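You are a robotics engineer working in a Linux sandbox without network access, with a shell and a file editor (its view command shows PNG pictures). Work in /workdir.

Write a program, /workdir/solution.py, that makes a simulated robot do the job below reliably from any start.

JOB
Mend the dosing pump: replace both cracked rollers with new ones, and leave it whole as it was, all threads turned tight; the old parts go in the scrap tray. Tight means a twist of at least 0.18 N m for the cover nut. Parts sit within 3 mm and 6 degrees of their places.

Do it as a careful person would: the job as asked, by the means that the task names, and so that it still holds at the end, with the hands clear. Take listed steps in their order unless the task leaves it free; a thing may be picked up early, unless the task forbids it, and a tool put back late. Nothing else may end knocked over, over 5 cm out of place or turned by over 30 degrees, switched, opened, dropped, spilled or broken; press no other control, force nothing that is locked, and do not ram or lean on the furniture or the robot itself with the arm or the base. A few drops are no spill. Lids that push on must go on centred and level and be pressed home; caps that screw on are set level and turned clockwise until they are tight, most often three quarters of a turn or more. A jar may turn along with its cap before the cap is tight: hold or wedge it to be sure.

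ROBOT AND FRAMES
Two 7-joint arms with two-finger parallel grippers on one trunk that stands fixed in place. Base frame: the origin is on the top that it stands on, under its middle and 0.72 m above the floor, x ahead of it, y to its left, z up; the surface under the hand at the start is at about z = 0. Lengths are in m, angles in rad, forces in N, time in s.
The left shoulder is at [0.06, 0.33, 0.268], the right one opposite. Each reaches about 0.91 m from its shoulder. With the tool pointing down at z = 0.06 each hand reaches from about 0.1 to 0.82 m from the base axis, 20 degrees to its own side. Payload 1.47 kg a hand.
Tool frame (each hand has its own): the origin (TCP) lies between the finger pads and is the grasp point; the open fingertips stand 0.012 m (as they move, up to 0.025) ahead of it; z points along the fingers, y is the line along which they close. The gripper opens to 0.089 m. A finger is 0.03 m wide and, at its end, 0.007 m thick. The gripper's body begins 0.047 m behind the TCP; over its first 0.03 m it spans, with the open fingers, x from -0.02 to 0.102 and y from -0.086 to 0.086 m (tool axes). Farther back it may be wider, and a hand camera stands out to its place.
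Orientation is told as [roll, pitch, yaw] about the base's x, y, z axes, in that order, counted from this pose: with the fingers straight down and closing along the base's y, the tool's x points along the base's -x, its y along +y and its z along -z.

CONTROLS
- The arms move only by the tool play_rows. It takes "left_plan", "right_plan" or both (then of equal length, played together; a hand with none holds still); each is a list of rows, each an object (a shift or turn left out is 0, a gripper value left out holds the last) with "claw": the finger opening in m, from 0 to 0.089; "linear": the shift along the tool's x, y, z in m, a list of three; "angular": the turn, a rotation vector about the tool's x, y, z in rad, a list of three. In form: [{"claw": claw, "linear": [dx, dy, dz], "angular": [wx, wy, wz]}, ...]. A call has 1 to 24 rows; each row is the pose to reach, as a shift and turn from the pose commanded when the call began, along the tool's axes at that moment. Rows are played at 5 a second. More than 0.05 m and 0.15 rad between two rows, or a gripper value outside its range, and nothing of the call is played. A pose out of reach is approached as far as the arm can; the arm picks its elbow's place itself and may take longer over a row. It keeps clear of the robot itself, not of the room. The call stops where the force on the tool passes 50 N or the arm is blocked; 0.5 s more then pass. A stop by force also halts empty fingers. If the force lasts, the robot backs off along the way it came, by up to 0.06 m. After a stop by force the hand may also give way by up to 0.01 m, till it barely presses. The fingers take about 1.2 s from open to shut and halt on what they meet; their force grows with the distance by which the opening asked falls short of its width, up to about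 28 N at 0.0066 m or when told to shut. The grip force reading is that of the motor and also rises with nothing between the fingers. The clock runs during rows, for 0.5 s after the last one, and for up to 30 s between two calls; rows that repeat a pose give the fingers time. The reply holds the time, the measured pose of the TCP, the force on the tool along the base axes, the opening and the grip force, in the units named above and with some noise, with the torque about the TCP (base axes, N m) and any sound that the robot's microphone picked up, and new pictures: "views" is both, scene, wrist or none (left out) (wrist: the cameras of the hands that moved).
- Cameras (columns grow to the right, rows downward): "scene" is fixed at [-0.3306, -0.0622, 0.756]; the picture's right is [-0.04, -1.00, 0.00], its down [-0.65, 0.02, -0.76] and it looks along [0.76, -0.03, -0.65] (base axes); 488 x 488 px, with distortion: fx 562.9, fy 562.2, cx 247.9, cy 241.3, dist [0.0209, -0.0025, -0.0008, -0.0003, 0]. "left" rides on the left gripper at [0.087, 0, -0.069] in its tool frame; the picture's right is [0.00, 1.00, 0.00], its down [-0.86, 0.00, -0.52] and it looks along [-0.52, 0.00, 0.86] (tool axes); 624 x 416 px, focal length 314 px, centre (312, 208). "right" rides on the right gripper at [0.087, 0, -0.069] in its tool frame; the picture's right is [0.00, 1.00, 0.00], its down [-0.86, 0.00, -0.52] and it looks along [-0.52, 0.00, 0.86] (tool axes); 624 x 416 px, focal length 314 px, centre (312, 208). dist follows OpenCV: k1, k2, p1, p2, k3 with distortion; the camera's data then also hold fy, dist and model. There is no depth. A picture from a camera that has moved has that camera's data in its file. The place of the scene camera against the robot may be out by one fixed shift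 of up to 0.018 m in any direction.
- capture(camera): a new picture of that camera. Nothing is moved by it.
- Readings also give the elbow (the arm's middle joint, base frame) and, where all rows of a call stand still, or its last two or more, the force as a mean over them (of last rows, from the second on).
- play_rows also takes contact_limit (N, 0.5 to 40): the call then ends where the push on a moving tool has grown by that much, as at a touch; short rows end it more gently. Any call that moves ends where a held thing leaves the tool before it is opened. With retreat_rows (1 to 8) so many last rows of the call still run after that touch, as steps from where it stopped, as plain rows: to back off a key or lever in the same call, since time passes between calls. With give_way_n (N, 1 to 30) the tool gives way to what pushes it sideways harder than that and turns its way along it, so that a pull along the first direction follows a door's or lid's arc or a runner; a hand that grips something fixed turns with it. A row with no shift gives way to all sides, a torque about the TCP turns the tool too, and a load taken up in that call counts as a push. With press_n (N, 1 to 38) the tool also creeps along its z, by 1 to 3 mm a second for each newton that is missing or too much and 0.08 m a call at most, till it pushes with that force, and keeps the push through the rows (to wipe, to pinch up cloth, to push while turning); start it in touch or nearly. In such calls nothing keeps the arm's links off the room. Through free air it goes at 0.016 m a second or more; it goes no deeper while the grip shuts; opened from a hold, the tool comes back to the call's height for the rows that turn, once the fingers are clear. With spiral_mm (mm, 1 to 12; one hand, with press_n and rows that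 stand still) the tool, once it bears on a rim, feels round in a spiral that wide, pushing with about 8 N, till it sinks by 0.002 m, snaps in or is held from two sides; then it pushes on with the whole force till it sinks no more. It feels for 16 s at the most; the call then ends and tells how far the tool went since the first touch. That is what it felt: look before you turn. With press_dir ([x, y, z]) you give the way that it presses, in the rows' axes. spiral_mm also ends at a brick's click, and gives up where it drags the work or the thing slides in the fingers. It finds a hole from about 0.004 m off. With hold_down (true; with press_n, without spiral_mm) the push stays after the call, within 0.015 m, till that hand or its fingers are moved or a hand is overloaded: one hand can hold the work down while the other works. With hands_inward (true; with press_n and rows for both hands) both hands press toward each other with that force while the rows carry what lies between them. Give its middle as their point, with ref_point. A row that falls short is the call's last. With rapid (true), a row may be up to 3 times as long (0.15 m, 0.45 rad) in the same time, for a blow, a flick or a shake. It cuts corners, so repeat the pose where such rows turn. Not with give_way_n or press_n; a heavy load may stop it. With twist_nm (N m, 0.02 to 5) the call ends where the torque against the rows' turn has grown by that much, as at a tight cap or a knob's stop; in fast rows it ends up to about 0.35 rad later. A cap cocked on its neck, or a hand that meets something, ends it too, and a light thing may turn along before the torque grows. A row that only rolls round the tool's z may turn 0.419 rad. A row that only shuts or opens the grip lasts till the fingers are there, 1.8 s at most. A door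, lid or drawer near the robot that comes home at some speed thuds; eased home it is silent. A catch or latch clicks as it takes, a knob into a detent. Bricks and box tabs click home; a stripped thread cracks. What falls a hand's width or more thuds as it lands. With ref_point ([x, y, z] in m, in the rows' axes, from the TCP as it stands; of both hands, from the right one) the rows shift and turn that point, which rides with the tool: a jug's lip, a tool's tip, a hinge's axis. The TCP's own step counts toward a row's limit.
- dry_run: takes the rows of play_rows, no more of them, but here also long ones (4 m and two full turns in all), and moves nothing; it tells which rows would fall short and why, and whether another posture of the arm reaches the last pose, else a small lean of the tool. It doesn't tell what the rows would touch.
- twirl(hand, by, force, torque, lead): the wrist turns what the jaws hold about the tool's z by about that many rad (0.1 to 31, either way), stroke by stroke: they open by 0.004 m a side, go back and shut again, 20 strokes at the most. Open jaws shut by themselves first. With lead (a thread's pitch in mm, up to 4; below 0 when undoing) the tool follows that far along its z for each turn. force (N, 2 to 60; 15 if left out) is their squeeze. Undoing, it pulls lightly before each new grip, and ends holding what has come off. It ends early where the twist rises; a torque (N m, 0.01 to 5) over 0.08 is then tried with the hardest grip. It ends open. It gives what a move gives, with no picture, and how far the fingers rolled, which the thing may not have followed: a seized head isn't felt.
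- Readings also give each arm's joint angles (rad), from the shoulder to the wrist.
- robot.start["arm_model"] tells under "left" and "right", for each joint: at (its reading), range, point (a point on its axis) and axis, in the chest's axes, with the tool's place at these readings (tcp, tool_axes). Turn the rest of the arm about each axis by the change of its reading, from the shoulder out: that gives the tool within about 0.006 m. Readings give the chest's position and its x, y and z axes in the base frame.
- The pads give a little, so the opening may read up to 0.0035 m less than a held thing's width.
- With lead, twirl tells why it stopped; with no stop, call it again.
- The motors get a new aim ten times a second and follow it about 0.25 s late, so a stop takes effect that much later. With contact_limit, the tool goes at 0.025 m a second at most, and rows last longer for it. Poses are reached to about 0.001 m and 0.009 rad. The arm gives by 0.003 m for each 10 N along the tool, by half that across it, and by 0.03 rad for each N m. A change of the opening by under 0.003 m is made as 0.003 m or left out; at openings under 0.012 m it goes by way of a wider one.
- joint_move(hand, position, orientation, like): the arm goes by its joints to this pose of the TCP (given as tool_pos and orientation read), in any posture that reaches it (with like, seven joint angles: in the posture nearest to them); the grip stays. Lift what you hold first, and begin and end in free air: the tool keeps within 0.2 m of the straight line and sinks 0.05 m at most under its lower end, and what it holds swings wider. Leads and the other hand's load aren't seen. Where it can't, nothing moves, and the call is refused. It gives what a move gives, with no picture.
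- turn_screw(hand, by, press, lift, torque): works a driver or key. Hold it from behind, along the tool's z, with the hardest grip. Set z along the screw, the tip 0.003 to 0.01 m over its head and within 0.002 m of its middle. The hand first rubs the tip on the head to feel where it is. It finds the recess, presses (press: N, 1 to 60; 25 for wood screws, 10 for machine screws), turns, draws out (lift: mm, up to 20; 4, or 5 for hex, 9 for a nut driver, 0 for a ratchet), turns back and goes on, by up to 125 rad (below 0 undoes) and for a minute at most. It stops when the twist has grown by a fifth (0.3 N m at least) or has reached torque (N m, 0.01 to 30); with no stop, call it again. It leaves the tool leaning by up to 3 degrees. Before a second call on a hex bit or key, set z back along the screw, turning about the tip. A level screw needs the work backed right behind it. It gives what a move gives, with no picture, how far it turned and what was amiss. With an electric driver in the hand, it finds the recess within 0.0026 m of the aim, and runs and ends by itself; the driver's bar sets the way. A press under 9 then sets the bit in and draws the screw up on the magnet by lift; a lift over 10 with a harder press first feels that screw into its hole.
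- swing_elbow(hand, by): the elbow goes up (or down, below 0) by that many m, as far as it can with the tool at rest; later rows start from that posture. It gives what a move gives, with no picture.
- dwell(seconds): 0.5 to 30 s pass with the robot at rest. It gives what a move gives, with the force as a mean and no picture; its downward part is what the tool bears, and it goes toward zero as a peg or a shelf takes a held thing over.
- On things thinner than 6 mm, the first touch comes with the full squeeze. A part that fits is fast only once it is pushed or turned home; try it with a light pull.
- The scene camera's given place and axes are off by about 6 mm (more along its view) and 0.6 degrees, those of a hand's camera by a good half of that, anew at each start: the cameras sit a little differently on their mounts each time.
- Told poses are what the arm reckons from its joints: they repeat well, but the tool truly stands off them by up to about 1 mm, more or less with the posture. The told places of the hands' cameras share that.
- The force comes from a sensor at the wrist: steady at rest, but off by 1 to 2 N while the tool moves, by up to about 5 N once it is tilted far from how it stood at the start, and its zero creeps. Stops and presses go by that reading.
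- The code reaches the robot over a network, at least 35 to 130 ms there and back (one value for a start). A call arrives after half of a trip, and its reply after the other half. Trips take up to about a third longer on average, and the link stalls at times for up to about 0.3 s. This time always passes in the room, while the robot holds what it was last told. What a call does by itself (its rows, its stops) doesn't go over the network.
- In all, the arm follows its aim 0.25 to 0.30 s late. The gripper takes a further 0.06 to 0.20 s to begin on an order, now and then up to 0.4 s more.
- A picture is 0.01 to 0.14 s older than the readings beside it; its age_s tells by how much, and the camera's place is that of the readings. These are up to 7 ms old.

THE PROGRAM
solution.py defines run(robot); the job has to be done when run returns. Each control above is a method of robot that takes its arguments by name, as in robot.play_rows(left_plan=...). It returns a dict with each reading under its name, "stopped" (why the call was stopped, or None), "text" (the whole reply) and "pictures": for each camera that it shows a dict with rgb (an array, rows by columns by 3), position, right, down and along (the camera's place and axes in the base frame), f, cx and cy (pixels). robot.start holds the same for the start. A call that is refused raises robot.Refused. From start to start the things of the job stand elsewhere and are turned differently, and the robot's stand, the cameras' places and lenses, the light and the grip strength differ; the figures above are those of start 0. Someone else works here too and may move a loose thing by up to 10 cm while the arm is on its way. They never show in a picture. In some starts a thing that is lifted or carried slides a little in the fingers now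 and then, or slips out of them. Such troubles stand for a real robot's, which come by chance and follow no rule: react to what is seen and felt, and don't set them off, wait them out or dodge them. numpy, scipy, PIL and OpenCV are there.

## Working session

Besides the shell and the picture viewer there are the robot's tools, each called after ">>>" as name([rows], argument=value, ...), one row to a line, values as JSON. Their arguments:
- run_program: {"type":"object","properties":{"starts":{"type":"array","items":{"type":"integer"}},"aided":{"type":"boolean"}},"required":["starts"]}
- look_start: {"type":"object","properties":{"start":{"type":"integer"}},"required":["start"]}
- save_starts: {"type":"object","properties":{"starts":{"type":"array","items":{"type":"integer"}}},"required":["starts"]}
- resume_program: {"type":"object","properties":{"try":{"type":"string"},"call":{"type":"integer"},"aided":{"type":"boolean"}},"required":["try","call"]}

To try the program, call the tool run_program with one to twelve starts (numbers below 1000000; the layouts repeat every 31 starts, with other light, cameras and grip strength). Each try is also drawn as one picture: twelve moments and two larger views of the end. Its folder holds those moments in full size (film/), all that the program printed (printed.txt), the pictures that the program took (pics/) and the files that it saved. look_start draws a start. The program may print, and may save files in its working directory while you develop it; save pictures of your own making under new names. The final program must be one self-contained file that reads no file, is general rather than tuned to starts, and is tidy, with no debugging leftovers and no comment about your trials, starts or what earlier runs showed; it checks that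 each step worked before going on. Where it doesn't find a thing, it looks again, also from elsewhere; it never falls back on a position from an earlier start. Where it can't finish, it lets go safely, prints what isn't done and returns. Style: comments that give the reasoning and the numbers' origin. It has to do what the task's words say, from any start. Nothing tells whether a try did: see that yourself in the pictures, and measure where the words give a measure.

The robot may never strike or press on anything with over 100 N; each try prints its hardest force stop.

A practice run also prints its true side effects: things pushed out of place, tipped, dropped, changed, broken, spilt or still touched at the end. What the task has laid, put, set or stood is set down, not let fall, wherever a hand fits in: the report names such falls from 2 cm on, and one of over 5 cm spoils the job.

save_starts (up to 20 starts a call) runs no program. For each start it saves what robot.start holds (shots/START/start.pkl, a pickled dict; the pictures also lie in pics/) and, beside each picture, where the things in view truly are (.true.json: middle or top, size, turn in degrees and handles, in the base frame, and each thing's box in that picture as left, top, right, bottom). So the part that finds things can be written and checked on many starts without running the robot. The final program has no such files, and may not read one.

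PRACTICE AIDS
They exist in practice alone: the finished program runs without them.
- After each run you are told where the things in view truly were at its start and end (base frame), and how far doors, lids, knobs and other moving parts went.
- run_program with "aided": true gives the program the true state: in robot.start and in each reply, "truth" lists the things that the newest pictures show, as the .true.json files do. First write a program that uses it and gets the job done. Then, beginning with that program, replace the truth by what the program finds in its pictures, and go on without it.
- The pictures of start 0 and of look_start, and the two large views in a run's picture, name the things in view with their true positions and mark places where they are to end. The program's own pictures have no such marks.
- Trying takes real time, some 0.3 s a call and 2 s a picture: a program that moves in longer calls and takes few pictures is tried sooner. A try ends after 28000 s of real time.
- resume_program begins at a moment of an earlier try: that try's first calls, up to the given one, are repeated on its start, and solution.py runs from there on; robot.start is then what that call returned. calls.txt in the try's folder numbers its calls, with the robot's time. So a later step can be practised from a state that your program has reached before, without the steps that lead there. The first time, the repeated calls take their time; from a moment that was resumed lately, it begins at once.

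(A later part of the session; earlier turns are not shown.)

```bash
cd /workdir && cat dev/head.py dev/motion.py
```

```text
"""Mends the dosing pump: strips it, scraps the two cracked rollers, fits new ones and builds it up again.

One hand does the work and the other keeps out of its way. Places come from the working hand's camera,
whose mount is measured on the pump itself; sizes are those of the pump's parts and of the gripper.
Lengths are in m and in the base frame unless said otherwise.
"""
import re
from contextlib import suppress
from itertools import islice, product
from typing import NamedTuple

import cv2
import numpy as np
from scipy.optimize import least_squares
from scipy.spatial.transform import Rotation as Rot


# ---------------------------------------------------------------- the arms

WRIST_END = 2.8  # the last joint goes to 3.05 rad either way


class Failure(Exception):
    """A step that did not work and that its caller may try again or give up."""


class NoWay(Failure):
    """The arm cannot get to any of the poses asked."""


def wrap(a):
    return (a + np.pi) % (2 * np.pi) - np.pi


def unit(angle):
    return np.array([np.cos(angle), np.sin(angle)])


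def at(xy, z):
    return np.array([xy[0], xy[1], z], float)


UPRIGHT = np.diag([-1.0, 1.0, -1.0])  # the tool's axes at zero roll, pitch and yaw


class Pose(NamedTuple):
    """A place of the TCP with an orientation as the robot tells it."""

    place: np.ndarray
    yaw: float
    pitch: float = 0.0
    roll: float = 0.0

    @classmethod
    def of(cls, place, axes):
        m = axes @ UPRIGHT
        return cls(place, np.arctan2(m[1, 0], m[0, 0]), np.arcsin(np.clip(-m[2, 0], -1, 1)), np.arctan2(m[2, 1], m[2, 2]))

    @property
    def axes(self):
        """The tool's axes, as columns."""
        return Rot.from_euler("xyz", [self.roll, self.pitch, self.yaw]).as_matrix() @ UPRIGHT

    def moved_to(self, place):
        return self._replace(place=place)

    def at_height(self, z):
        return self.moved_to(at(self.place, z))

    def backed(self, distance):
        return self.moved_to(self.place - distance * self.axes[:, 2])


class Arm:
    """One arm, moved by absolute poses."""

    def __init__(self, robot, side):
        self.robot, self.side = robot, side
        self.sign = 1 if side == "left" else -1
        self.shoulder = np.array(robot.start["arm_model"][side]["point"][0][:2], float)
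        self.reply = robot.start
        self.gains, self.mount = None, np.zeros(6)  # of its camera: white balance and the error of its told pose
        self.heard = ""
        self.forget_aim()

    def read(self, name):
        return np.array(self.reply[self.side + "_" + name], float)

    @property
    def pose(self):
        return Pose(self.read("tool_pos"), *self.read("orientation")[::-1])

    @property
    def aimed(self):
        """The commanded pose, from which rows count."""
        return Pose.of(self.aim, self.aim_axes)

    @property
    def width(self):
        return float(self.read("grip_width"))

    @property
    def joints(self):
        return self.read("joint angles")

    @property
    def wrist(self):
        """The last joint's angle, mirrored for the right arm; it grows with the yaw."""
        return self.sign * float(self.joints[6])

    def forget_aim(self):
        """No reply tells the commanded pose; after a stop it is the measured one."""
        self.aim, self.aim_axes, self.samples = self.pose.place, self.pose.axes, 1

    def bearing(self, p):
        return np.arctan2(p[1] - self.shoulder[1], p[0] - self.shoulder[0])

    def wrist_for(self, pose):
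        """The last joint's angle (mirrored for the right arm) in this pose, with the elbow up."""
        return wrap(pose.yaw - self.bearing(pose.place) - np.pi)

    def with_wrist(self, place, wrist):
        """The upright pose at a place that has the last joint at this angle."""
        return Pose(place, wrap(self.bearing(place) + np.pi + wrist))

    def within_reach(self, pose):
        """The pose, drawn toward the shoulder if the arm would have to be stretched for it.

        By the arm's model, upper arm and forearm span 0.65 m from a height of 0.268 m,
        and the wrist lies 0.25 m behind the TCP and 0.076 m to the shoulder's side of it.
        """
        wrist = pose.backed(0.25).place
        most = 0.076 + np.sqrt(max(0.635 ** 2 - (wrist[2] - 0.268) ** 2, 0))
        excess = max(np.linalg.norm(wrist[:2] - self.shoulder) - most, 0)
        return pose.moved_to(pose.place - at(unit(self.bearing(pose.place)) * excess, 0))

    def mend_posture(self, drift=0.7):
        """Over many moves the elbow drifts sideways and down; up, it is clear of the room and the wrist keeps its range."""
        try:
            if abs(self.joints[2]) > 2:  # it has been parked flipped
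                self.repose(self.aim)
            elif self.joints[3] < 0.45:  # the elbow is stretched at 0.4 rad, and beyond that it bends the wrong way
                self.repose(self.aim - at(0.08 * unit(self.bearing(self.aim)), 0))
            elif abs(self.joints[2]) > drift:
                self.reply = self.robot.swing_elbow(hand=self.side, by=0.15)
                self.forget_aim()
        except self.robot.Refused:
            pass  # the posture stays, and each move is tried dry before it is made

    def repose(self, place, flipped=False):
        """Goes to a place by the joints, elbow up and wrist in mid-range.

        With the first and third joints half round (flipped), the hand is the same but the shoulder bulges the other way.
        """
        bearing = float(self.bearing(place))
        like = [min(bearing + np.pi, 3.0), 0.3, -3.0] if flipped else [bearing, 0.0, 0.0]
        self.reply = self.robot.joint_move(hand=self.side, position=place.tolist(), like=like + [1.7, 0.0, 1.7, 0.0],
                                           orientation=[0.0, 0.0, wrap(bearing + np.pi)])
        self.forget_aim()

    def rows_to(self, poses):
        """Rows for these poses; turns of more than half a round stay continuous."""
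        rows, before = [], np.zeros(3)
        for pose in poses:
            turn = Rot.from_matrix(self.aim_axes.T @ pose.axes).as_rotvec()
            size = np.linalg.norm(turn)
            if size > 1e-6:
                turn = min((turn * (1 + k * 2 * np.pi / size) for k in (0, -1, 1)),
                           key=lambda t: np.linalg.norm(t - before))
            before = turn
            rows.append({"linear": (self.aim_axes.T @ (pose.place - self.aim)).tolist(), "angular": turn.tolist()})
        return rows

    def path(self, stops, step, turn_step):
        """Poses along straight lines through the stops. The hand turns the way round that the last joint allows."""
        here, angles = self.aim, np.array(self.aimed[1:])
        wrist = self.wrist + wrap(self.wrist_for(self.aimed) - self.wrist)
        poses = []
        for stop in stops:
            change = self.wrist_for(stop) - wrist
            if abs(wrap(change)) < 0.3:  # near the joint's end a small turn must not become a whole round
                change = wrap(change)
            yaw = angles[0] + change + wrap(self.bearing(stop.place) - self.bearing(here))
            shift, turn = stop.place - here, np.array([yaw, stop.pitch, stop.roll]) - angles
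            angle = np.hypot(abs(turn[0]) + abs(turn[2]), turn[1])  # at a large pitch, yaw and roll add up
            count = int(max(1, np.ceil(np.linalg.norm(shift) / step), np.ceil(angle / turn_step)))
            poses += [Pose(here + shift * k / count, *(angles + turn * k / count)) for k in range(1, count + 1)]
            here, angles, wrist = stop.place, angles + turn, wrist + change
        return poses

    def short_rows(self, rows):
        """The numbers (from 1) of the rows that the arm could not follow; nothing moves."""
        try:
            text = self.robot.dry_run(**{self.side + "_plan": rows})["text"]
        except self.robot.Refused:
            return [1]
        listed = re.search(r"fall short: rows? ([^(]*)", text)
        return [int(n) for n in re.findall(r"\d+", listed.group(1))] if listed else []

    def trial(self, stops):
        """Whether the arm could follow these stops from where it is, and whether it would get to the last."""
        for step in (0.05, 0.1, 0.2, 0.5):  # as finely as the 24 rows of a call allow
            poses = self.path(stops, step, 5 * step)
            if len(poses) <= 24:
                break
        short = self.short_rows(self.rows_to(poses))
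        return not short, len(poses) not in short

    def send(self, rows, **options):
        self.reply = self.robot.play_rows(**{self.side + "_plan": rows}, **options)
        self.heard += " ".join(re.findall(r"heard:.*", self.reply["text"]))
        return self.reply["stopped"]

    def play(self, poses, **options):
        """One call. Returns why it stopped, or None."""
        self.send(self.rows_to(poses), **options)
        short = "out of reach" in self.reply["text"]
        if self.reply["stopped"] or short or "press_n" in options:
            self.forget_aim()
        else:
            # Each pose is missed by a new 0.4 mm or so: the mean miss is the error of our own aim.
            self.aim, self.aim_axes = poses[-1].place, poses[-1].axes
            self.samples = min(self.samples + 1, 5)
            self.aim = self.aim + (self.pose.place - self.aim) / self.samples
            miss = Rot.from_matrix(self.pose.axes @ self.aim_axes.T).as_rotvec()
            self.aim_axes = Rot.from_rotvec(miss / self.samples).as_matrix() @ self.aim_axes
        if short:
            raise NoWay("the %s arm cannot get to %s" % (self.side, np.round(poses[-1].place, 3)))
        return self.reply["stopped"]

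    def follow(self, stops, step=0.035, **options):
        poses = self.path(stops, step, 0.14)
        for k in range(0, len(poses), 24):
            stopped = self.play(poses[k:k + 24], **options)
            if stopped:
                return stopped
        return None

    def grip(self, width):
        """Sets the opening with the hand at rest."""
        self.send([{"claw": float(np.clip(width, 0, 0.089))}])
        return self.width

    def press(self, force, rows, **options):
        """Pushes along the fingers with that force for so many rows."""
        self.send([{}] * rows, press_n=force, **options)
        self.forget_aim()

    @staticmethod
    def roll_rows(angle, lead, step):
        angles = np.linspace(0, angle, max(1, int(np.ceil(abs(angle) / step))) + 1)[1:].tolist()
        return [{"angular": [0, 0, a], "linear": [0, 0, lead * a / (2 * np.pi)]} for a in angles]

    def roll(self, angle, lead=0.0, **options):
        """Turns clockwise about the fingers' axis and follows a thread of that lead. Returns the angle made."""
        rows, wrist = self.roll_rows(angle, lead, 0.41), self.wrist
        if self.send(rows, **options) or "out of reach" in self.reply["text"]:
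            self.forget_aim()
            return wrist - self.wrist
        self.aim = self.aim + self.aim_axes @ rows[-1]["linear"]
        self.aim_axes = self.aim_axes @ Rot.from_rotvec(rows[-1]["angular"]).as_matrix()
        return angle

    def free_roll(self, way):
        """How far the hand could roll from here, clockwise for way 1, before the wrist ends or the robot is in the way."""
        angle = way * max(WRIST_END + way * self.wrist, 0.01)
        rows = self.roll_rows(angle, 0.0, 0.25)
        short = self.short_rows(rows)
        return angle * max(min(short) - 2, 0) / len(rows) if short else angle
```

```bash
cd /workdir && cat dev/vision.py dev/parts.py
```

```text
# ---------------------------------------------------------------- pictures

def turned(yaw):
    c, s = np.cos(yaw), np.sin(yaw)
    return np.array([[c, -s, 0], [s, c, 0], [0, 0, 1.0]])


def circle(radius, z, n=36):
    a = np.arange(n) * 2 * np.pi / n
    return np.column_stack([radius * np.cos(a), radius * np.sin(a), np.full(n, z)])


def cylinder(radius, height, bevel=0.001):
    """Rim points of an upright cylinder whose top centre is the origin."""
    return np.vstack([circle(radius - bevel, 0), circle(radius, -bevel), circle(radius, -height)])


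def block(half_x, half_y, height, bevel=0.001):
    """Corner points of a block whose top centre is the origin."""
    signs = [(1, 1), (1, -1), (-1, -1), (-1, 1)]
    layers = [(bevel, bevel, 0.0)] + [(a, b, z) for z in (-bevel, -height) for a, b in ((bevel, 0), (0, bevel))]
    return np.array([[sx * (half_x - a), sy * (half_y - b), z] for a, b, z in layers for sx, sy in signs])


def skin(sections, count=6, rounding=0.0):
    """Rings of points, 7 mm apart, round a body whose cross-sections are (z, x from, x to, y from, y to)."""
    sections = np.array(sorted(sections), float)
    levels = np.union1d(np.arange(sections[0, 0], sections[-1, 0], 0.007).round(4), sections[:, 0])
    x0, x1, y0, y1 = (np.interp(levels, sections[:, 0], sections[:, k])[:, None] for k in range(1, 5))
    ring = np.array([(a, b) for a in np.linspace(-1, 1, count) for b in np.linspace(-1, 1, count) if 1 in (abs(a), abs(b))])
    a, b = (ring * (1 - rounding + rounding / np.linalg.norm(ring, axis=1, keepdims=True)) + 1).T / 2
    return np.dstack([x0 + a * (x1 - x0), y0 + b * (y1 - y0), levels[:, None] + 0 * a])


def disc(radius):
    return cv2.getStructuringElement(cv2.MORPH_ELLIPSE, (2 * radius + 1,) * 2)


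def blurred(image, sigma):
    return cv2.GaussianBlur(image, (0, 0), sigma)


def ring_values(image, radius):
    """For each pixel the image's twelve values on a ring round it, least first."""
    return np.sort([np.roll(image, tuple(np.round(p[:2]).astype(int)), (0, 1)) for p in circle(radius, 0, 12)], axis=0)


def peaks(image, least):
    """The pixels (column, row) of an image's peaks, highest first."""
    found = (image > least) & (image == cv2.dilate(image, np.ones((15, 15), np.uint8)))
    return np.argwhere(found)[np.argsort(-image[found]), ::-1]


# Edges are sought in differences of channels: blur moves no edge in these.
TINTS = {"dark": (-1 / 3, -1 / 3, -1 / 3), "white": (1 / 3, 1 / 3, 1 / 3), "red": (1, -0.5, -0.5),
         "green": (-0.25, 1, -0.25), "blue": (-0.5, -0.5, 1), "brown": (0, 1, -1)}


def weights(tint):
    """The channels' weights for how much of a colour a pixel has or, for "not green" and the like, lacks."""
    return np.array(TINTS[tint.split()[-1]]) * (-1 if tint.startswith("not ") else 1)


def white_balance(picture):
    """Channel gains that take the cast out: what is bright here (bench, card, robot) is grey or white."""
    rgb = np.asarray(picture["rgb"], np.float32)[::4, ::4, :3].reshape(-1, 3)
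    rgb = rgb[rgb.max(1) < 250] + 1
    bright = rgb[rgb.min(1) > np.percentile(rgb.min(1), 55)]
    return (1 / np.median(bright / bright.mean(1, keepdims=True), axis=0)).astype(np.float32)


class View:
    """A picture of the hand's camera. `mount` (shift and turn, camera axes) corrects the told camera pose."""

    def __init__(self, picture, gains, mount, fingers=()):
        self.rgb = np.asarray(picture["rgb"], np.float32)[..., :3] * gains
        self.soft, self.light = blurred(self.rgb, 0.7), self.rgb.mean(2)
        self.told_place = np.array(picture["position"], float)
        self.told_axes = Rot.from_matrix(np.column_stack([picture[k] for k in ("right", "down", "along")])).as_matrix()
        self.focal = float(picture["f"])
        self.centre = np.array([picture["cx"], picture["cy"]], float)
        self.set_mount(mount)
        self.open = ~self.covered(fingers, 4)

    def set_mount(self, mount):
        self.place = self.told_place + self.told_axes @ mount[:3]
        self.axes = self.told_axes @ Rot.from_rotvec(mount[3:]).as_matrix()

    def project(self, points):
        local = (np.asarray(points, float) - self.place) @ self.axes
        return local[..., :2] / np.maximum(local[..., 2:], 0.01) * self.focal + self.centre

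    def on_plane(self, pixel, z):
        """Where the rays through these pixels meet the level plane at height z."""
        flat = (np.asarray(pixel, float) - self.centre) / self.focal
        ray = np.concatenate([flat, np.ones_like(flat[..., :1])], -1) @ self.axes.T
        return self.place + ray * (z - self.place[2]) / np.minimum(ray[..., 2:], -1e-3)

    def inside(self, pixel, border=2):
        rows, columns = self.rgb.shape[:2]
        return ((pixel >= border) & (pixel <= np.array([columns, rows]) - 1 - border)).all(-1)

    def covered(self, bodies, margin):
        """The mask of the pixels that these convex bodies (arrays of points) cover."""
        mask = np.zeros(self.rgb.shape[:2], np.uint8)
        for points in bodies:
            hull = cv2.convexHull(self.project(points).round().astype(np.int32))
            cv2.fillConvexPoly(mask, hull, 1)
            cv2.polylines(mask, [hull], True, 1, 2 * margin + 1)
        return mask > 0

    def sample(self, image, pixel):
        """The image's values at pixels given as an array of (rows, columns, 2); 0 outside of it."""
        return cv2.remap(np.asarray(image, np.float32), np.clip(pixel, -1e4, 1e4).astype(np.float32), None, cv2.INTER_LINEAR)

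    def at_points(self, image, points):
        return self.sample(image, self.project(np.reshape(points, (1, -1, 3))))[0]

    def in_sight(self, point):
        """Whether a point lies in the picture and not behind a finger."""
        return self.at_points(self.open, point)[0] > 0.5

    def background(self, image):
        """The median of a channel over a quarter of the picture's width round each pixel, without the fingers."""
        filled = np.clip(np.where(self.open, image, np.median(image[self.open])), 0, 255).astype(np.uint8)
        small = cv2.resize(filled, None, fx=0.125, fy=0.125, interpolation=cv2.INTER_AREA)
        return cv2.resize(cv2.medianBlur(small, 21), image.shape[::-1]).astype(np.float32)

    def mask(self, colour):
        """The pixels of a colour, by ratios of channels, so that the exposure does not matter.

        Blue to green is 2 on the handle and 1.2 on the mat; red to green is 3.4 on cap and tray
        and 1.6 on an old roller; a nut has half the blue of the mat or bench round it.
        """
        r, g, b = np.moveaxis(blurred(self.rgb, 0.8) + 3, -1, 0)
        if colour in ("dark", "black"):
            grey = np.maximum(np.abs(b - r), np.abs(g - r)) < 0.15 * b + 6
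            return grey & (b < (0.8 if colour == "dark" else 0.5) * self.background(b))
        return {"blue": (b > 1.6 * g) & (b > 2.2 * r),
                "red": (r > 2 * g) & (r > 2 * b),
                "green": (g > 1.5 * r) & (g > 1.25 * b),
                "brown": (r > 1.25 * g) & (r < 2.4 * g) & (g > 1.2 * b),
                "mat": (b > 1.22 * r) & (b < 2.2 * r) & (b > 1.08 * g) & (g > r),
                "white": (b < 1.2 * r) & (r < 1.2 * b) & (g < 1.15 * r) & (r < 1.15 * g)}[colour]

    def bare_bench(self):
        """The pixels that look like bare mat or top, and those of them that surely are: they border on the mat.

        Shadows change by under 3 % a pixel, edges by more. A white card is half again as bright as the top.
        """
        light = blurred(self.light, 1.3) + 10
        smooth = self.open & (cv2.dilate(np.hypot(*np.gradient(np.log(light))), disc(1)) < 0.03)
        mat = cv2.morphologyEx((self.mask("mat") & smooth).astype(np.uint8), cv2.MORPH_OPEN, disc(3)) > 0
        grey = self.mask("white") & smooth & (light < 255)
        border = grey & (cv2.dilate(mat.astype(np.uint8), disc(14)) > 0)
        if not border.any():
            return mat | grey, mat
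        grey &= light < 1.25 * np.median(light[border])
        labels = cv2.connectedComponents(grey.astype(np.uint8), connectivity=4)[1]
        touch = np.bincount(labels[border & grey], minlength=labels.max() + 1)
        return mat | grey, mat | (grey & (touch[labels] > 30))

    def blobs(self, mask, least):
        """Pixel lists (column, row) of the mask's connected patches, largest first."""
        _, labels, stats, _ = cv2.connectedComponentsWithStats((mask & self.open).astype(np.uint8))
        order = [k for k in 1 + np.argsort(-stats[1:, 4]) if stats[k, 4] >= least]
        return [np.argwhere(labels == k)[:, ::-1].astype(float) for k in order[:25]]


OUTLINE_POINTS = 80


def outline_edges(view, shape, place, axes, tint, reach):
    """Looks for the edge of a convex shape up to `reach` pixels from where it should be; with no tint, for any change.

    Returns the outline's points (in the shape's frame), the pixels found for them, the outward
    normals, and how many of the outline's points were in sight.
    """
    pixel = view.project(place + shape @ axes.T)
    hull = cv2.convexHull(pixel.astype(np.float32), returnPoints=False)[:, 0]
    corners = pixel[hull]
    sides = np.roll(corners, -1, 0) - corners
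    lengths = np.linalg.norm(sides, axis=1) + 1e-9
    ends = np.cumsum(lengths)
    along = (np.arange(OUTLINE_POINTS) + 0.5) * ends[-1] / OUTLINE_POINTS
    side = np.searchsorted(ends, along)
    share = ((along - ends[side] + lengths[side]) / lengths[side])[:, None]
    points = shape[hull[side]] * (1 - share) + shape[np.roll(hull, -1)[side]] * share
    normals = sides[side][:, ::-1] * [1, -1] / lengths[side, None]
    start = view.project(place + points @ axes.T)
    normals *= np.sign(((start - corners.mean(0)) * normals).sum(1))[:, None]
    steps = np.arange(-reach - 1.5, reach + 1.51, 0.5)
    profile = view.sample(view.soft, start[:, None] + steps[None, :, None] * normals[:, None])
    fall = profile[:, :-4] - profile[:, 4:]
    fall = fall @ weights(tint) if tint else np.linalg.norm(fall, axis=2) / np.sqrt(3)
    steps = steps[2:-2]
    # Of two edges on a line the nearer one wins unless the other is far stronger.
    best = np.clip(np.argmax(fall * np.exp(-0.5 * (steps / reach) ** 2), axis=1), 1, len(steps) - 2)
    a, b, c = (fall[np.arange(len(best)), best + k] for k in (-1, 0, 1))
    offset = steps[best] + 0.5 * np.clip(0.5 * (a - c) / np.minimum(a - 2 * b + c, -1e-3), -1, 1)
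    in_sight = view.inside(start, reach + 2) & (view.sample(view.open, start[None])[0] > 0.5)
    good = in_sight & (b > max(4.0, 0.2 * np.percentile(b, 70)))
    return points[good], (start + offset[:, None] * normals)[good], normals[good], in_sight.sum()


def edge_misses(view, edges, place, axes):
    points, pixel, normals, _ = edges
    return ((view.project(place + points @ axes.T) - pixel) * normals).sum(1)


# ---------------------------------------------------------------- the parts and how they are found

TIP = 0.025  # how far the nearly shut fingertips stand ahead of the TCP
MAT = 0.003  # the mat's thickness


class Kind:
    """A kind of thing. Its place is the centre of its top, its heading that of its length.

    half: half length and width of what is seen and gripped (one number: a radius); height: of that;
    hold: the TCP's height over the top in a grip; base: half length, half width and height of a
    body under it; holes: their places along its length, and radii; blind: whether it has a hole in
    its underside alone. The sizes are those of this pump model, in m.
    """

    def __init__(self, colour, half, height, hold=0.0, base=None, holes=(), blind=False):
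        self.colour, self.height, self.hold, self.base, self.blind = colour, height, hold, base, blind
        self.ways_up = (1,) if blind or base else (1, -1)
        self.round = np.isscalar(half)
        self.half = np.broadcast_to(half, 2).astype(float)
        self.width = 2 * self.half[1]
        self.tall = height + (base[2] if base else 0)
        self.radius = half if self.round else float(np.hypot(*(base or half)[:2]))
        self.shape = cylinder(half, height) if self.round else block(*half, height)
        self.spine = np.array([0, 0, height / 2] if self.round else [half[0] / 2, 0, 0])  # where the pads hold it, each way
        # Its outside, which must not hit anything on the way.
        x, y = (base or self.half)[:2]
        self.skin = skin([(-self.tall, -x, x, -y, y), (-height if base else 0, -x, x, -y, y)], 9, self.round).reshape(-1, 3)
        self.outlines = [(self.shape, colour)]
        self.face = [(circle(half, 0) if self.round else block(*half, 0, 0), None)]
        self.face += [(circle(radius, 0) + [along, 0, 0], "dark") for along, radius in holes]
        if holes:  # a white side has the grey of the bench, a green one lies in shadow; top and holes always stand out
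            self.outlines = [(circle(half, 0) if self.round else block(*half, 0, 0), colour)]
            self.outlines += [(circle(radius, 0) + [along, 0, 0], "not " + colour) for along, radius in holes]


# Each hold leaves the fingertips 1 to 3 mm over what lies under the part or, for a roller, beside it.
NUT = Kind("dark", 0.013, 0.018, hold=0.010, blind=True)
COVER = Kind("blue", (0.0275, 0.006), 0.016, hold=0.012, base=(0.063, 0.074, 0.058))
CAP = Kind("red", 0.009, 0.013, hold=0.014, blind=True)
BAR = Kind("green", (0.030, 0.010), 0.010, hold=0.0165, holes=[(-0.0205, 0.0031), (0, 0.0046), (0.0205, 0.0031)])
OLD_ROLLER = Kind("brown", 0.009, 0.024, hold=0.0125)
NEW_ROLLER = Kind("white", 0.009, 0.024, hold=0.0125, holes=[(0, 0.0038)])
TRAY = Kind("red", (0.075, 0.060), 0.030)


class Sighting:
    """Where a thing was seen; share is the part of its outline that lay on an edge of the picture."""

    def __init__(self, top, yaw, share):
        self.top, self.yaw, self.share = top, yaw, share


def settle(view, kind, top, yaw, reaches=(7, 4, 3)):
    """Slides and turns the model at its height until its outlines lie on the picture's edges."""
    start = x = np.array([top[0], top[1], yaw] + [0.0] * len(kind.outlines))
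    # Weak pulls fix what the edges leave free. Each outline may be a little fat or thin all round.
    pulls = np.array([30, 30, 1e3 if kind.round else 1] + [2] * len(kind.outlines))
    for reach in reaches:
        edges = [outline_edges(view, shape, at(x, top[2]), turned(x[2]), tint, reach) for shape, tint in kind.outlines]

        def misses(x):
            return np.concatenate([edge_misses(view, found, at(x, top[2]), turned(x[2])) + fat
                                   for found, fat in zip(edges, x[3:])])

        x = least_squares(lambda x: np.concatenate([misses(x), (x - start) * pulls]), x, loss="soft_l1",
                          f_scale=reach / 6, x_scale=[1e-3, 1e-3, 1e-2] + [1] * len(edges)).x
    in_sight = sum(max(found[3], 0.5 * OUTLINE_POINTS) for found in edges)
    return Sighting(at(x, top[2]), x[2], (np.abs(misses(x)) < 1.0).sum() / in_sight)


def mat_share(view, kind, place):
    """How much of the floor round a thing's foot is the blue mat rather than the grey bench."""
    ring = at(place, 0) + circle(kind.radius + 0.008, 0)
    mat, grey = (view.at_points(view.mask(colour), ring).sum() for colour in ("mat", "white"))
    return mat / max(mat + grey, 1)


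def ring_places(view):
    """Where a white ring of a roller's size, with a dark bore and darker round it, lies at a roller's height."""
    top = NEW_ROLLER.tall + MAT / 2
    steps = np.arange(-0.33, 0.33, 0.001)
    middle = view.on_plane(view.centre - [0, 60], top)
    grid = np.dstack(np.meshgrid(middle[0] + steps, middle[1] + steps, [top]))
    pixel = view.project(grid)
    light = np.log(blurred(view.sample(view.light, pixel), 0.8) + 10)
    ring, outside = ring_values(light, 6.3), ring_values(light, 13)
    score = np.minimum(0.5 * (ring[1] - blurred(light, 1.0)), ring[4] - outside[8])
    score *= (view.sample(view.open & view.mask("white"), pixel) > 0.5) & view.inside(pixel, 6)
    return [grid[row, column] for column, row in peaks(score, 0.04)[:8]]


def sightings(view, kind, floor=None):
    """All things of a kind that stand on the bench in this picture; floor is the height under them, if it is known."""
    guesses = []
    if kind is NEW_ROLLER:
        guesses = [(place, 0.0) for place in ring_places(view)]
    else:
        top = kind.tall + MAT / 2
        # On the mat a nut's top may shine; on the brighter bench its shadow is dark as well.
        colours = ("dark", "black") if kind is NUT else (kind.colour,)
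        for pixels in (blob for colour in colours for blob in view.blobs(view.mask(colour), 25)):
            flat = view.on_plane(pixels, top - kind.height / 2)[:, :2]
            box = cv2.boxPoints(cv2.minAreaRect((flat * 1000).astype(np.float32))) / 1000
            length = max(box[1] - box[0], box[2] - box[1], key=np.linalg.norm)
            place, yaw = at(box.mean(0), top), np.arctan2(length[1], length[0])
            area = cv2.contourArea(cv2.convexHull(view.project(place + kind.shape @ turned(yaw).T).astype(np.float32)))
            if 0.5 * area < len(pixels) < 1.5 * area:
                guesses.append((place, yaw))
    found = []
    for place, yaw in guesses:
        # A pixel covers more ground from afar; the search must not jump to the next edge of a small thing.
        pixels_across = kind.width * view.focal / np.linalg.norm(place - view.place)
        reaches = np.clip(pixels_across * np.array([0.12, 0.07, 0.04]), 2, 10)
        under = MAT * (mat_share(view, kind, place) > 0.33) if floor is None else floor  # the thing hides some of the mat
        top = view.on_plane(view.project(place), kind.tall + under)
        seen = settle(view, kind, top, yaw, reaches)
        if seen.share > (0.8 if kind is NEW_ROLLER else 0.55):  # bolts and print make 0.75 of a roller's outline
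            found.append(seen)
    return found
```

```bash
cd /workdir && cat dev/astray.py dev/bench.py
```

```text
# ---------------------------------------------------------------- parts that lie anyhow

class Lie(NamedTuple):
    """How a part lies: the middle of what is seen of it, its axes, and how well that suits the pictures (up to 2)."""

    middle: np.ndarray
    axes: np.ndarray
    merit: float = 0.0

    @property
    def tilt(self):
        return np.arccos(np.clip(self.axes[2, 2], -1, 1))

    def points(self, shape, kind):
        """The points of a shape whose origin is the centre of the part's top."""
        return self.middle + (shape + [0, 0, kind.height / 2]) @ self.axes.T

    def floor(self, kind):
        """The height of the part's lowest point or, if it lies on something, of the highest floor: the tray's."""
        return min(self.points(kind.skin, kind)[:, 2].min(), 0.007)

    def upside_down(self):
        return self._replace(axes=self.axes * [1, -1, -1])

    def facing(self, view):
        """The cosine between the part's top and the way to the camera."""
        return self.axes[:, 2] @ (view.place - self.middle) / np.linalg.norm(view.place - self.middle)


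def likeness(view, kind):
    """For each pixel, from 0 to 1, how much it has the part's colour."""
    if kind is not NEW_ROLLER:
        return view.mask(kind.colour).astype(np.float32)
    light = np.log(view.light + 10)  # its lit side is a fifth brighter than the bench, at the least
    return view.mask("white") * np.clip(6 * (light - np.log(view.background(view.light) + 10)), 0, 1)


def patches(view, kind, distance):
    """For each pixel, how much it is the middle of a patch of the part's colour and size that stands by itself."""
    scale = view.focal / distance
    image = blurred(likeness(view, kind) * view.open, 0.5 * scale * np.sqrt(kind.half.prod()))
    return image - ring_values(image, 1.8 * scale * kind.half[0])[9]


def attitudes(kind):
    """Ways that a part may lie, close enough together for a fit to get from one of them to the truth."""
    yaws = lambda count: np.arange(count) * np.pi / count
    if kind.round:
        angles = [(0, 0)] + [(np.pi / 2, yaw) for yaw in yaws(6)] + [(0.7, 2 * yaw) for yaw in yaws(4)]
    else:
        angles = [(tilt, yaw) for tilt in (0, np.pi / 2) for yaw in yaws(8)]
    return [Rot.from_euler("xz", pair).as_matrix() for pair in angles]


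class Examination:
    """Works out how a part lies from some pictures of it."""

    def __init__(self, views, kind):
        self.views, self.kind = views, kind
        self.images = [blurred(likeness(view, kind), 1.5) for view in views]

    def nestled(self, lie):
        """The lie, shifted by up to 12 mm so that most of the body has the part's colour."""
        steps = np.linspace(-0.012, 0.012, 9)
        shifts = np.stack(np.meshgrid(steps, steps, steps), -1).reshape(-1, 3)
        points = shifts[:, None] + 0.1 * lie.middle + 0.9 * lie.points(self.kind.shape[::3], self.kind)
        score = sum(view.sample(image, view.project(points)).mean(1) for view, image in zip(self.views, self.images))
        return lie._replace(middle=lie.middle + shifts[np.argmax(score - 10 * np.linalg.norm(shifts, axis=1))])

    def filled(self, lie):
        """How much more of the part's colour lies within its outline than in a band round it."""
        shares, body = [], [lie.points(self.kind.shape, self.kind)]
        for view, image in zip(self.views, self.images):
            inner, outer = view.covered(body, 0), view.covered(body, 6)
            shares.append((2 * image[inner].sum() - image[outer].sum()) / max(inner.sum(), 1))
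        return np.mean(shares)

    def fitted(self, lie, reaches):
        """Shifts and turns the model freely until its outline, and that of an end in sight, lie on the pictures' edges."""
        kind, half = self.kind, np.array([0, 0, self.kind.height / 2])
        moved = lambda x: (lie.middle + x[:3], Rot.from_rotvec(x[3:]).as_matrix() @ lie.axes)
        for reach in reaches:
            edges = []
            for view in self.views:
                outlines, facing = [(kind.shape + half, None)], lie.facing(view)
                if abs(facing) > 0.3:
                    outlines += [(shape + np.sign(facing) * half, tint) for shape, tint in kind.face]
                edges += [(view, outline_edges(view, shape, lie.middle, lie.axes, tint, reach)) for shape, tint in outlines]
            misses = lambda pose: np.concatenate([edge_misses(view, found, *pose) for view, found in edges])
            x = least_squares(lambda x: np.concatenate([misses(moved(x)), x * [100, 100, 100, 3, 3, 3]]), np.zeros(6),
                              loss="soft_l1", f_scale=reach / 6, x_scale=[1e-3] * 3 + [0.1] * 3, max_nfev=8).x
            lie = Lie(*moved(x))
        share = (np.abs(misses(lie[:2])) < 1.0).sum() / sum(max(found[3], 0.5 * OUTLINE_POINTS) for _, found in edges)
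        return lie._replace(merit=share + self.filled(lie))

    def best(self, starts, reach):
        """The best lie that fits from these starts lead to; they may be off by `reach` pixels."""
        merit = lambda lie: lie.merit
        rough = sorted((self.fitted(lie, (reach, 0.6 * reach)) for lie in starts), key=merit)
        return max((self.fitted(lie, (max(0.5 * reach, 3), 3, 3)) for lie in rough[-4:]), key=merit)

    def hollow(self, lie):
        """From 1 if the top shows a dark hole in its middle to -1 if it is plain; 0 if it is not in sight."""
        votes = [0.0]
        for view in self.views:
            if lie.facing(view) > 0.2:
                middle, rim = (view.at_points(view.light + 5, lie.points(circle(radius, 0), self.kind))
                               for radius in (0.002, 0.7 * self.kind.radius))
                votes.append(np.clip(5 * (0.8 - np.percentile(middle, 30) / np.median(rim)), -1, 1))
        return max(votes, key=abs)

    def top_up(self, lie):
        """Gives the name of top to the closed end of a nut or cap, and to the upper side of any other part."""
        if self.kind.blind:
            wrong = self.hollow(lie) > self.hollow(lie.upside_down())
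        else:
            wrong = lie.axes[2, 2] < 0
        return lie.upside_down() if wrong else lie


# ---------------------------------------------------------------- the pump

class Pump:
    """The pump's frame: its origin lies between the studs, u runs along them and v toward the closed end."""

    STUD, ROTOR, PIN = 0.062, 0.010, 0.0205  # the studs' u, the rotor's v, the roller pins' u
    WALL = 0.39  # its bench stands against a wall, this far behind it
    # The fixed pieces as (u, v, half length, half width, top), mirrored in u: housing, feet, hose tails, tube block,
    # the tube with its wall in four pieces, rotor shaft, pins and studs.
    PIECES = [(0, 0, 0.077, 0.074, 0.051), (0, 0, 0.100, 0.012, 0.012), (0.053, -0.083, 0.005, 0.010, 0.032),
              (0, -0.046, 0.040, 0.007, 0.075), (0.037, -0.012, 0.008, 0.040, 0.070), (0.030, 0.033, 0.008, 0.009, 0.070),
              (0.019, 0.043, 0.008, 0.008, 0.070), (0, 0.047, 0.014, 0.008, 0.070), (0, ROTOR, 0.004, 0.004, 0.096),
              (PIN, ROTOR, 0.003, 0.003, 0.086), (STUD, 0, 0.006, 0.006, 0.121)]

    def __init__(self, place, yaw):
        self.place, self.yaw = np.array(place[:2], float), float(yaw)

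    def point(self, u, v, z):
        return at(self.place + u * unit(self.yaw) + v * unit(self.yaw + np.pi / 2), z)

    def local(self, p):
        return (np.asarray(p)[..., :2] - self.place) @ turned(self.yaw)[:2, :2]

    def from_wall(self, points):
        return self.WALL - self.local(points)[..., 1]

    def owns(self, place):
        """Whether a place lies on the pump's own stretch of the bench; on either side of it lie other jobs' things."""
        u, v = self.local(place)
        return -0.65 < u < 0.25 and abs(v) < self.WALL

    def marks(self):
        """What shows best on the closed pump, as (kind, top, heading): the two nuts and the cover's handle."""
        return [(NUT, self.point(-self.STUD, 0, 0.127), 0.0), (NUT, self.point(self.STUD, 0, 0.127), 0.0),
                (COVER, self.point(0, 0, 0.125), self.yaw + np.pi / 2)]

    def facing(self, views):
        """Above 0 if the frame is the right way round: the black wall bends at +v, the white tube block lies at -v."""
        wall = [(0.044 * np.cos(a), self.ROTOR + 0.044 * np.sin(a), 0.0615) for a in np.linspace(0.6, np.pi - 0.6, 15)]
        tube_block = [(u, -0.0455, 0.075) for u in np.linspace(-0.034, 0.034, 15)]
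        score = 0.0
        for view in views:
            light = np.log(view.light + 10)
            for points, sign in ((wall, -1), (tube_block, 1)):
                sides = [np.array([self.point(u, way * v, z) for u, v, z in points]) for way in (1, -1)]
                if all(view.inside(view.project(side)).all() for side in sides):
                    # Glare on the cover only brightens, so the darker part of the line tells.
                    here, opposite = (np.percentile(view.at_points(light, side), 30) for side in sides)
                    score += sign * (here - opposite)
        return score


def fit_pump(views, pump, mount, mount_play, reaches):
    """Fits the pump's frame, and the camera's mount within `mount_play` times its usual error, to the marks' outlines.

    Seen from opposite sides, an error of the mount shifts the pump in opposite ways; so the two can be told apart.
    Returns the pump, the mount and the least share of a mark's outline that was found.
    """
    x = np.concatenate([pump.place, [pump.yaw], mount, [0.0, 0.0]])
    spread = mount_play * np.array([0.003] * 3 + [0.006] * 3)
    for reach in reaches:
        edges = []
        for view in views:
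            view.set_mount(x[3:9])
            edges.append([outline_edges(view, kind.shape, top, turned(yaw), kind.colour, reach)
                          for kind, top, yaw in Pump(x, x[2]).marks()])

        def by_mark(x):
            for view in views:
                view.set_mount(x[3:9])
            return [np.concatenate([edge_misses(view, found[k], top, turned(yaw)) for view, found in zip(views, edges)])
                    + x[9 + (kind is COVER)] for k, (kind, top, yaw) in enumerate(Pump(x, x[2]).marks())]

        x = least_squares(lambda x: np.concatenate(by_mark(x) + [2 * (x[3:9] - mount) / spread, x[9:]]), x, loss="soft_l1",
                          f_scale=reach / 6, x_scale=[1e-3, 1e-3, 1e-2, *spread / 3, 1, 1]).x
    share = min((np.abs(misses) < 1.5).sum() for misses in by_mark(x)) / (OUTLINE_POINTS * len(views))
    return Pump(x, x[2]), x[3:9], share


def spot_pump(view):
    """The closed pump, roughly and perhaps the wrong way round: a blue handle with a black nut on either side."""
    for pixels in view.blobs(view.mask("blue"), 60)[:3]:
        flat = view.on_plane(pixels, 0.117)[:, :2]
        spreads, ways = np.linalg.eigh(np.cov(flat.T))
        if not 0.04 < np.sqrt(12 * spreads[1]) < 0.08:  # the length of a strip with that spread
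            continue
        light = blurred(view.rgb[..., 2], 3)
        guesses = [Pump(flat.mean(0), np.arctan2(ways[1, 0], ways[0, 0]) + d) for d in np.linspace(-0.4, 0.4, 17)]
        guess = min(guesses, key=lambda p: view.at_points(light, [p.point(u, 0, 0.12) for u in (-p.STUD, p.STUD)]).sum())
        pump, _, share = fit_pump([view], guess, np.zeros(6), 0.3, (7, 4, 3))
        if share > 0.45:
            return pump
    return None


# ---------------------------------------------------------------- what is in the way

# The hand in the tool frame, as the other hand's camera shows it. A finger's y counts from its pad. Knuckles and
# camera are drawn out backward, to take in the room that they sweep on the last 45 mm of the way to a grip.
FINGER = skin([(TIP, -0.015, 0.015, 0, 0.008), (0.008, -0.015, 0.015, 0, 0.012), (-0.008, -0.016, 0.016, 0, 0.018),
               (-0.025, -0.017, 0.017, 0, 0.026), (-0.041, -0.013, 0.013, 0, 0.052), (-0.09, -0.012, 0.012, 0, 0.052)])
PALM = np.vstack([piece.reshape(-1, 3) for piece in (
    skin([(-0.047, -0.024, 0.024, -0.052, 0.052), (-0.06, -0.027, 0.027, -0.057, 0.057),
          (-0.16, -0.04, 0.04, -0.05, 0.05), (-0.22, -0.05, 0.05, -0.05, 0.05)], 9, 0.6),
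    skin([(-0.064, 0.088, 0.101, -0.016, 0.016), (-0.08, 0.068, 0.111, -0.016, 0.016),
          (-0.13, 0.036, 0.112, -0.016, 0.016)], 5),
    skin([(-0.081, -0.059, -0.03, -0.019, 0.019), (-0.16, -0.059, -0.03, -0.019, 0.019)], 4))])


def fingers(opening):
    return [(FINGER + [0, opening / 2, 0]) * [1, side, 1] for side in (-1, 1)]


def finger_bodies(opening):
    """What the hand's camera sees of the fingers, as convex pieces in the tool frame."""
    return [rings[k:k + 2].reshape(-1, 3) for rings in fingers(opening) for k in range(len(rings) - 1)
            if rings[k, 0, 2] > -0.05]


def hand_points(opening):
    return np.vstack([finger.reshape(-1, 3) for finger in fingers(opening)] + [PALM])


class Solid:
    """An upright block with rounded corners that reaches from the bench up to `top`."""

    def __init__(self, top, yaw, half, rounding=0.0):
        self.top, self.yaw, self.half, self.rounding = np.array(top, float), yaw, np.array(half[:2], float), rounding

    @property
    def height(self):
        return self.top[2]

    def beside(self, points):
        """Level distance of points from its sides; below 0 inside."""
        out = np.abs((points[..., :2] - self.top[:2]) @ turned(self.yaw)[:2, :2]) - self.half + self.rounding
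        return np.linalg.norm(np.maximum(out, 0), axis=-1) + np.minimum(out.max(-1), 0) - self.rounding

    def distance(self, points):
        beside, above = self.beside(points), points[..., 2] - self.top[2]
        return np.hypot(np.maximum(beside, 0), np.maximum(above, 0)) + np.minimum(np.maximum(beside, above), 0)

    def corners(self):
        return self.top + block(*self.half, self.top[2], 0) @ turned(self.yaw).T


class Foot(Solid):
    """The foot of an arm. The robot keeps the hand 70 mm from its axis round a height of 52 mm, and 62 mm farther up."""

    RADIUS, FLANGE = 0.063, 0.012

    def __init__(self, place):
        super().__init__(at(place, 0.6), 0, (self.RADIUS,) * 2, self.RADIUS)
        self.flange = Solid(at(place, self.FLANGE), 0, self.half, self.RADIUS)

    def distance(self, points):
        z = points[..., 2]
        return np.hypot(self.beside(points) + self.RADIUS, np.maximum(0.052 - z, 0)) - np.interp(z, (0.07, 0.09), (0.070, 0.062))


class BenchMap:
    """The bench round the robot in 5 mm cells: where it was seen bare, and where something unknown stands."""

    CELL, LOW, HIGH = 0.005, np.array([-0.2, -0.7]), np.array([0.9, 0.8])
    height = 0.28  # that of the highest thing on it

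    def __init__(self, views, solids, pump):
        xs, ys = (np.arange(low, high, self.CELL) for low, high in zip(self.LOW, self.HIGH))
        self.cells = np.dstack(np.meshgrid(xs, ys, [0.0]))
        seen, plain, bare = np.zeros((3,) + self.cells.shape[:2], bool)
        for view in views:
            pixel = view.project(self.cells)
            sight = view.open & ~view.covered([solid.corners() for solid in solids], 5)
            valid = view.inside(pixel, 5) & (view.sample(sight, pixel) > 0.9)
            valid &= np.linalg.norm(self.cells - view.place, axis=2) < 0.7
            seen |= valid
            for cells, pixels in zip((plain, bare), view.bare_bench()):
                cells |= valid & (view.sample(pixels, pixel) > 0.9)
        # Thin lines, as the mat's edge, and specks are no obstacle.
        coarse = lambda mask, how: cv2.morphologyEx(mask.astype(np.uint8), how, disc(4)) > 0
        free, clutter = coarse(bare, cv2.MORPH_CLOSE), coarse(seen & ~plain, cv2.MORPH_OPEN)
        self.even_room, self.room, self.in_clutter = self.depth(bare), self.depth(free), self.depth(clutter)
        # Behind the pump stands the leaflet, whose blank margin looks like bench: there only the surely bare counts as free.
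        doubtful = (pump.local(self.cells)[..., 1] > 0.1) & ~free
        doubtful &= np.min([solid.beside(self.cells) for solid in solids], axis=0) > 0.03
        unknown = clutter | coarse(doubtful, cv2.MORPH_OPEN)
        self.in_unknown = self.depth(unknown) - self.depth(~unknown)

    def depth(self, mask):
        return cv2.distanceTransform(mask.astype(np.uint8), cv2.DIST_L2, 5) * self.CELL

    def least_under(self, image, foot):
        """For each cell, the image's least value under a solid that stands there."""
        count = int(np.hypot(*foot.half) / self.CELL) + 1
        steps = np.arange(-count, count + 1) * self.CELL
        return cv2.erode(image.astype(np.float32), (foot.beside(np.dstack(np.meshgrid(steps, steps))) < 0).astype(np.uint8))

    def look_up(self, image, points):
        index = np.round((np.asarray(points)[..., :2] - self.LOW) / self.CELL).astype(int)
        return image[np.clip(index[..., 1], 0, image.shape[0] - 1), np.clip(index[..., 0], 0, image.shape[1] - 1)]

    def distance(self, points):
        """Distance from unknown things, taken to rise twice as steeply as they go in (a propped card: 1.4)."""
        slope = (points[..., 2] - 0.02 - 2 * self.look_up(self.in_unknown, points)) / np.sqrt(5)
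        return np.maximum(slope, points[..., 2] - self.height)
```

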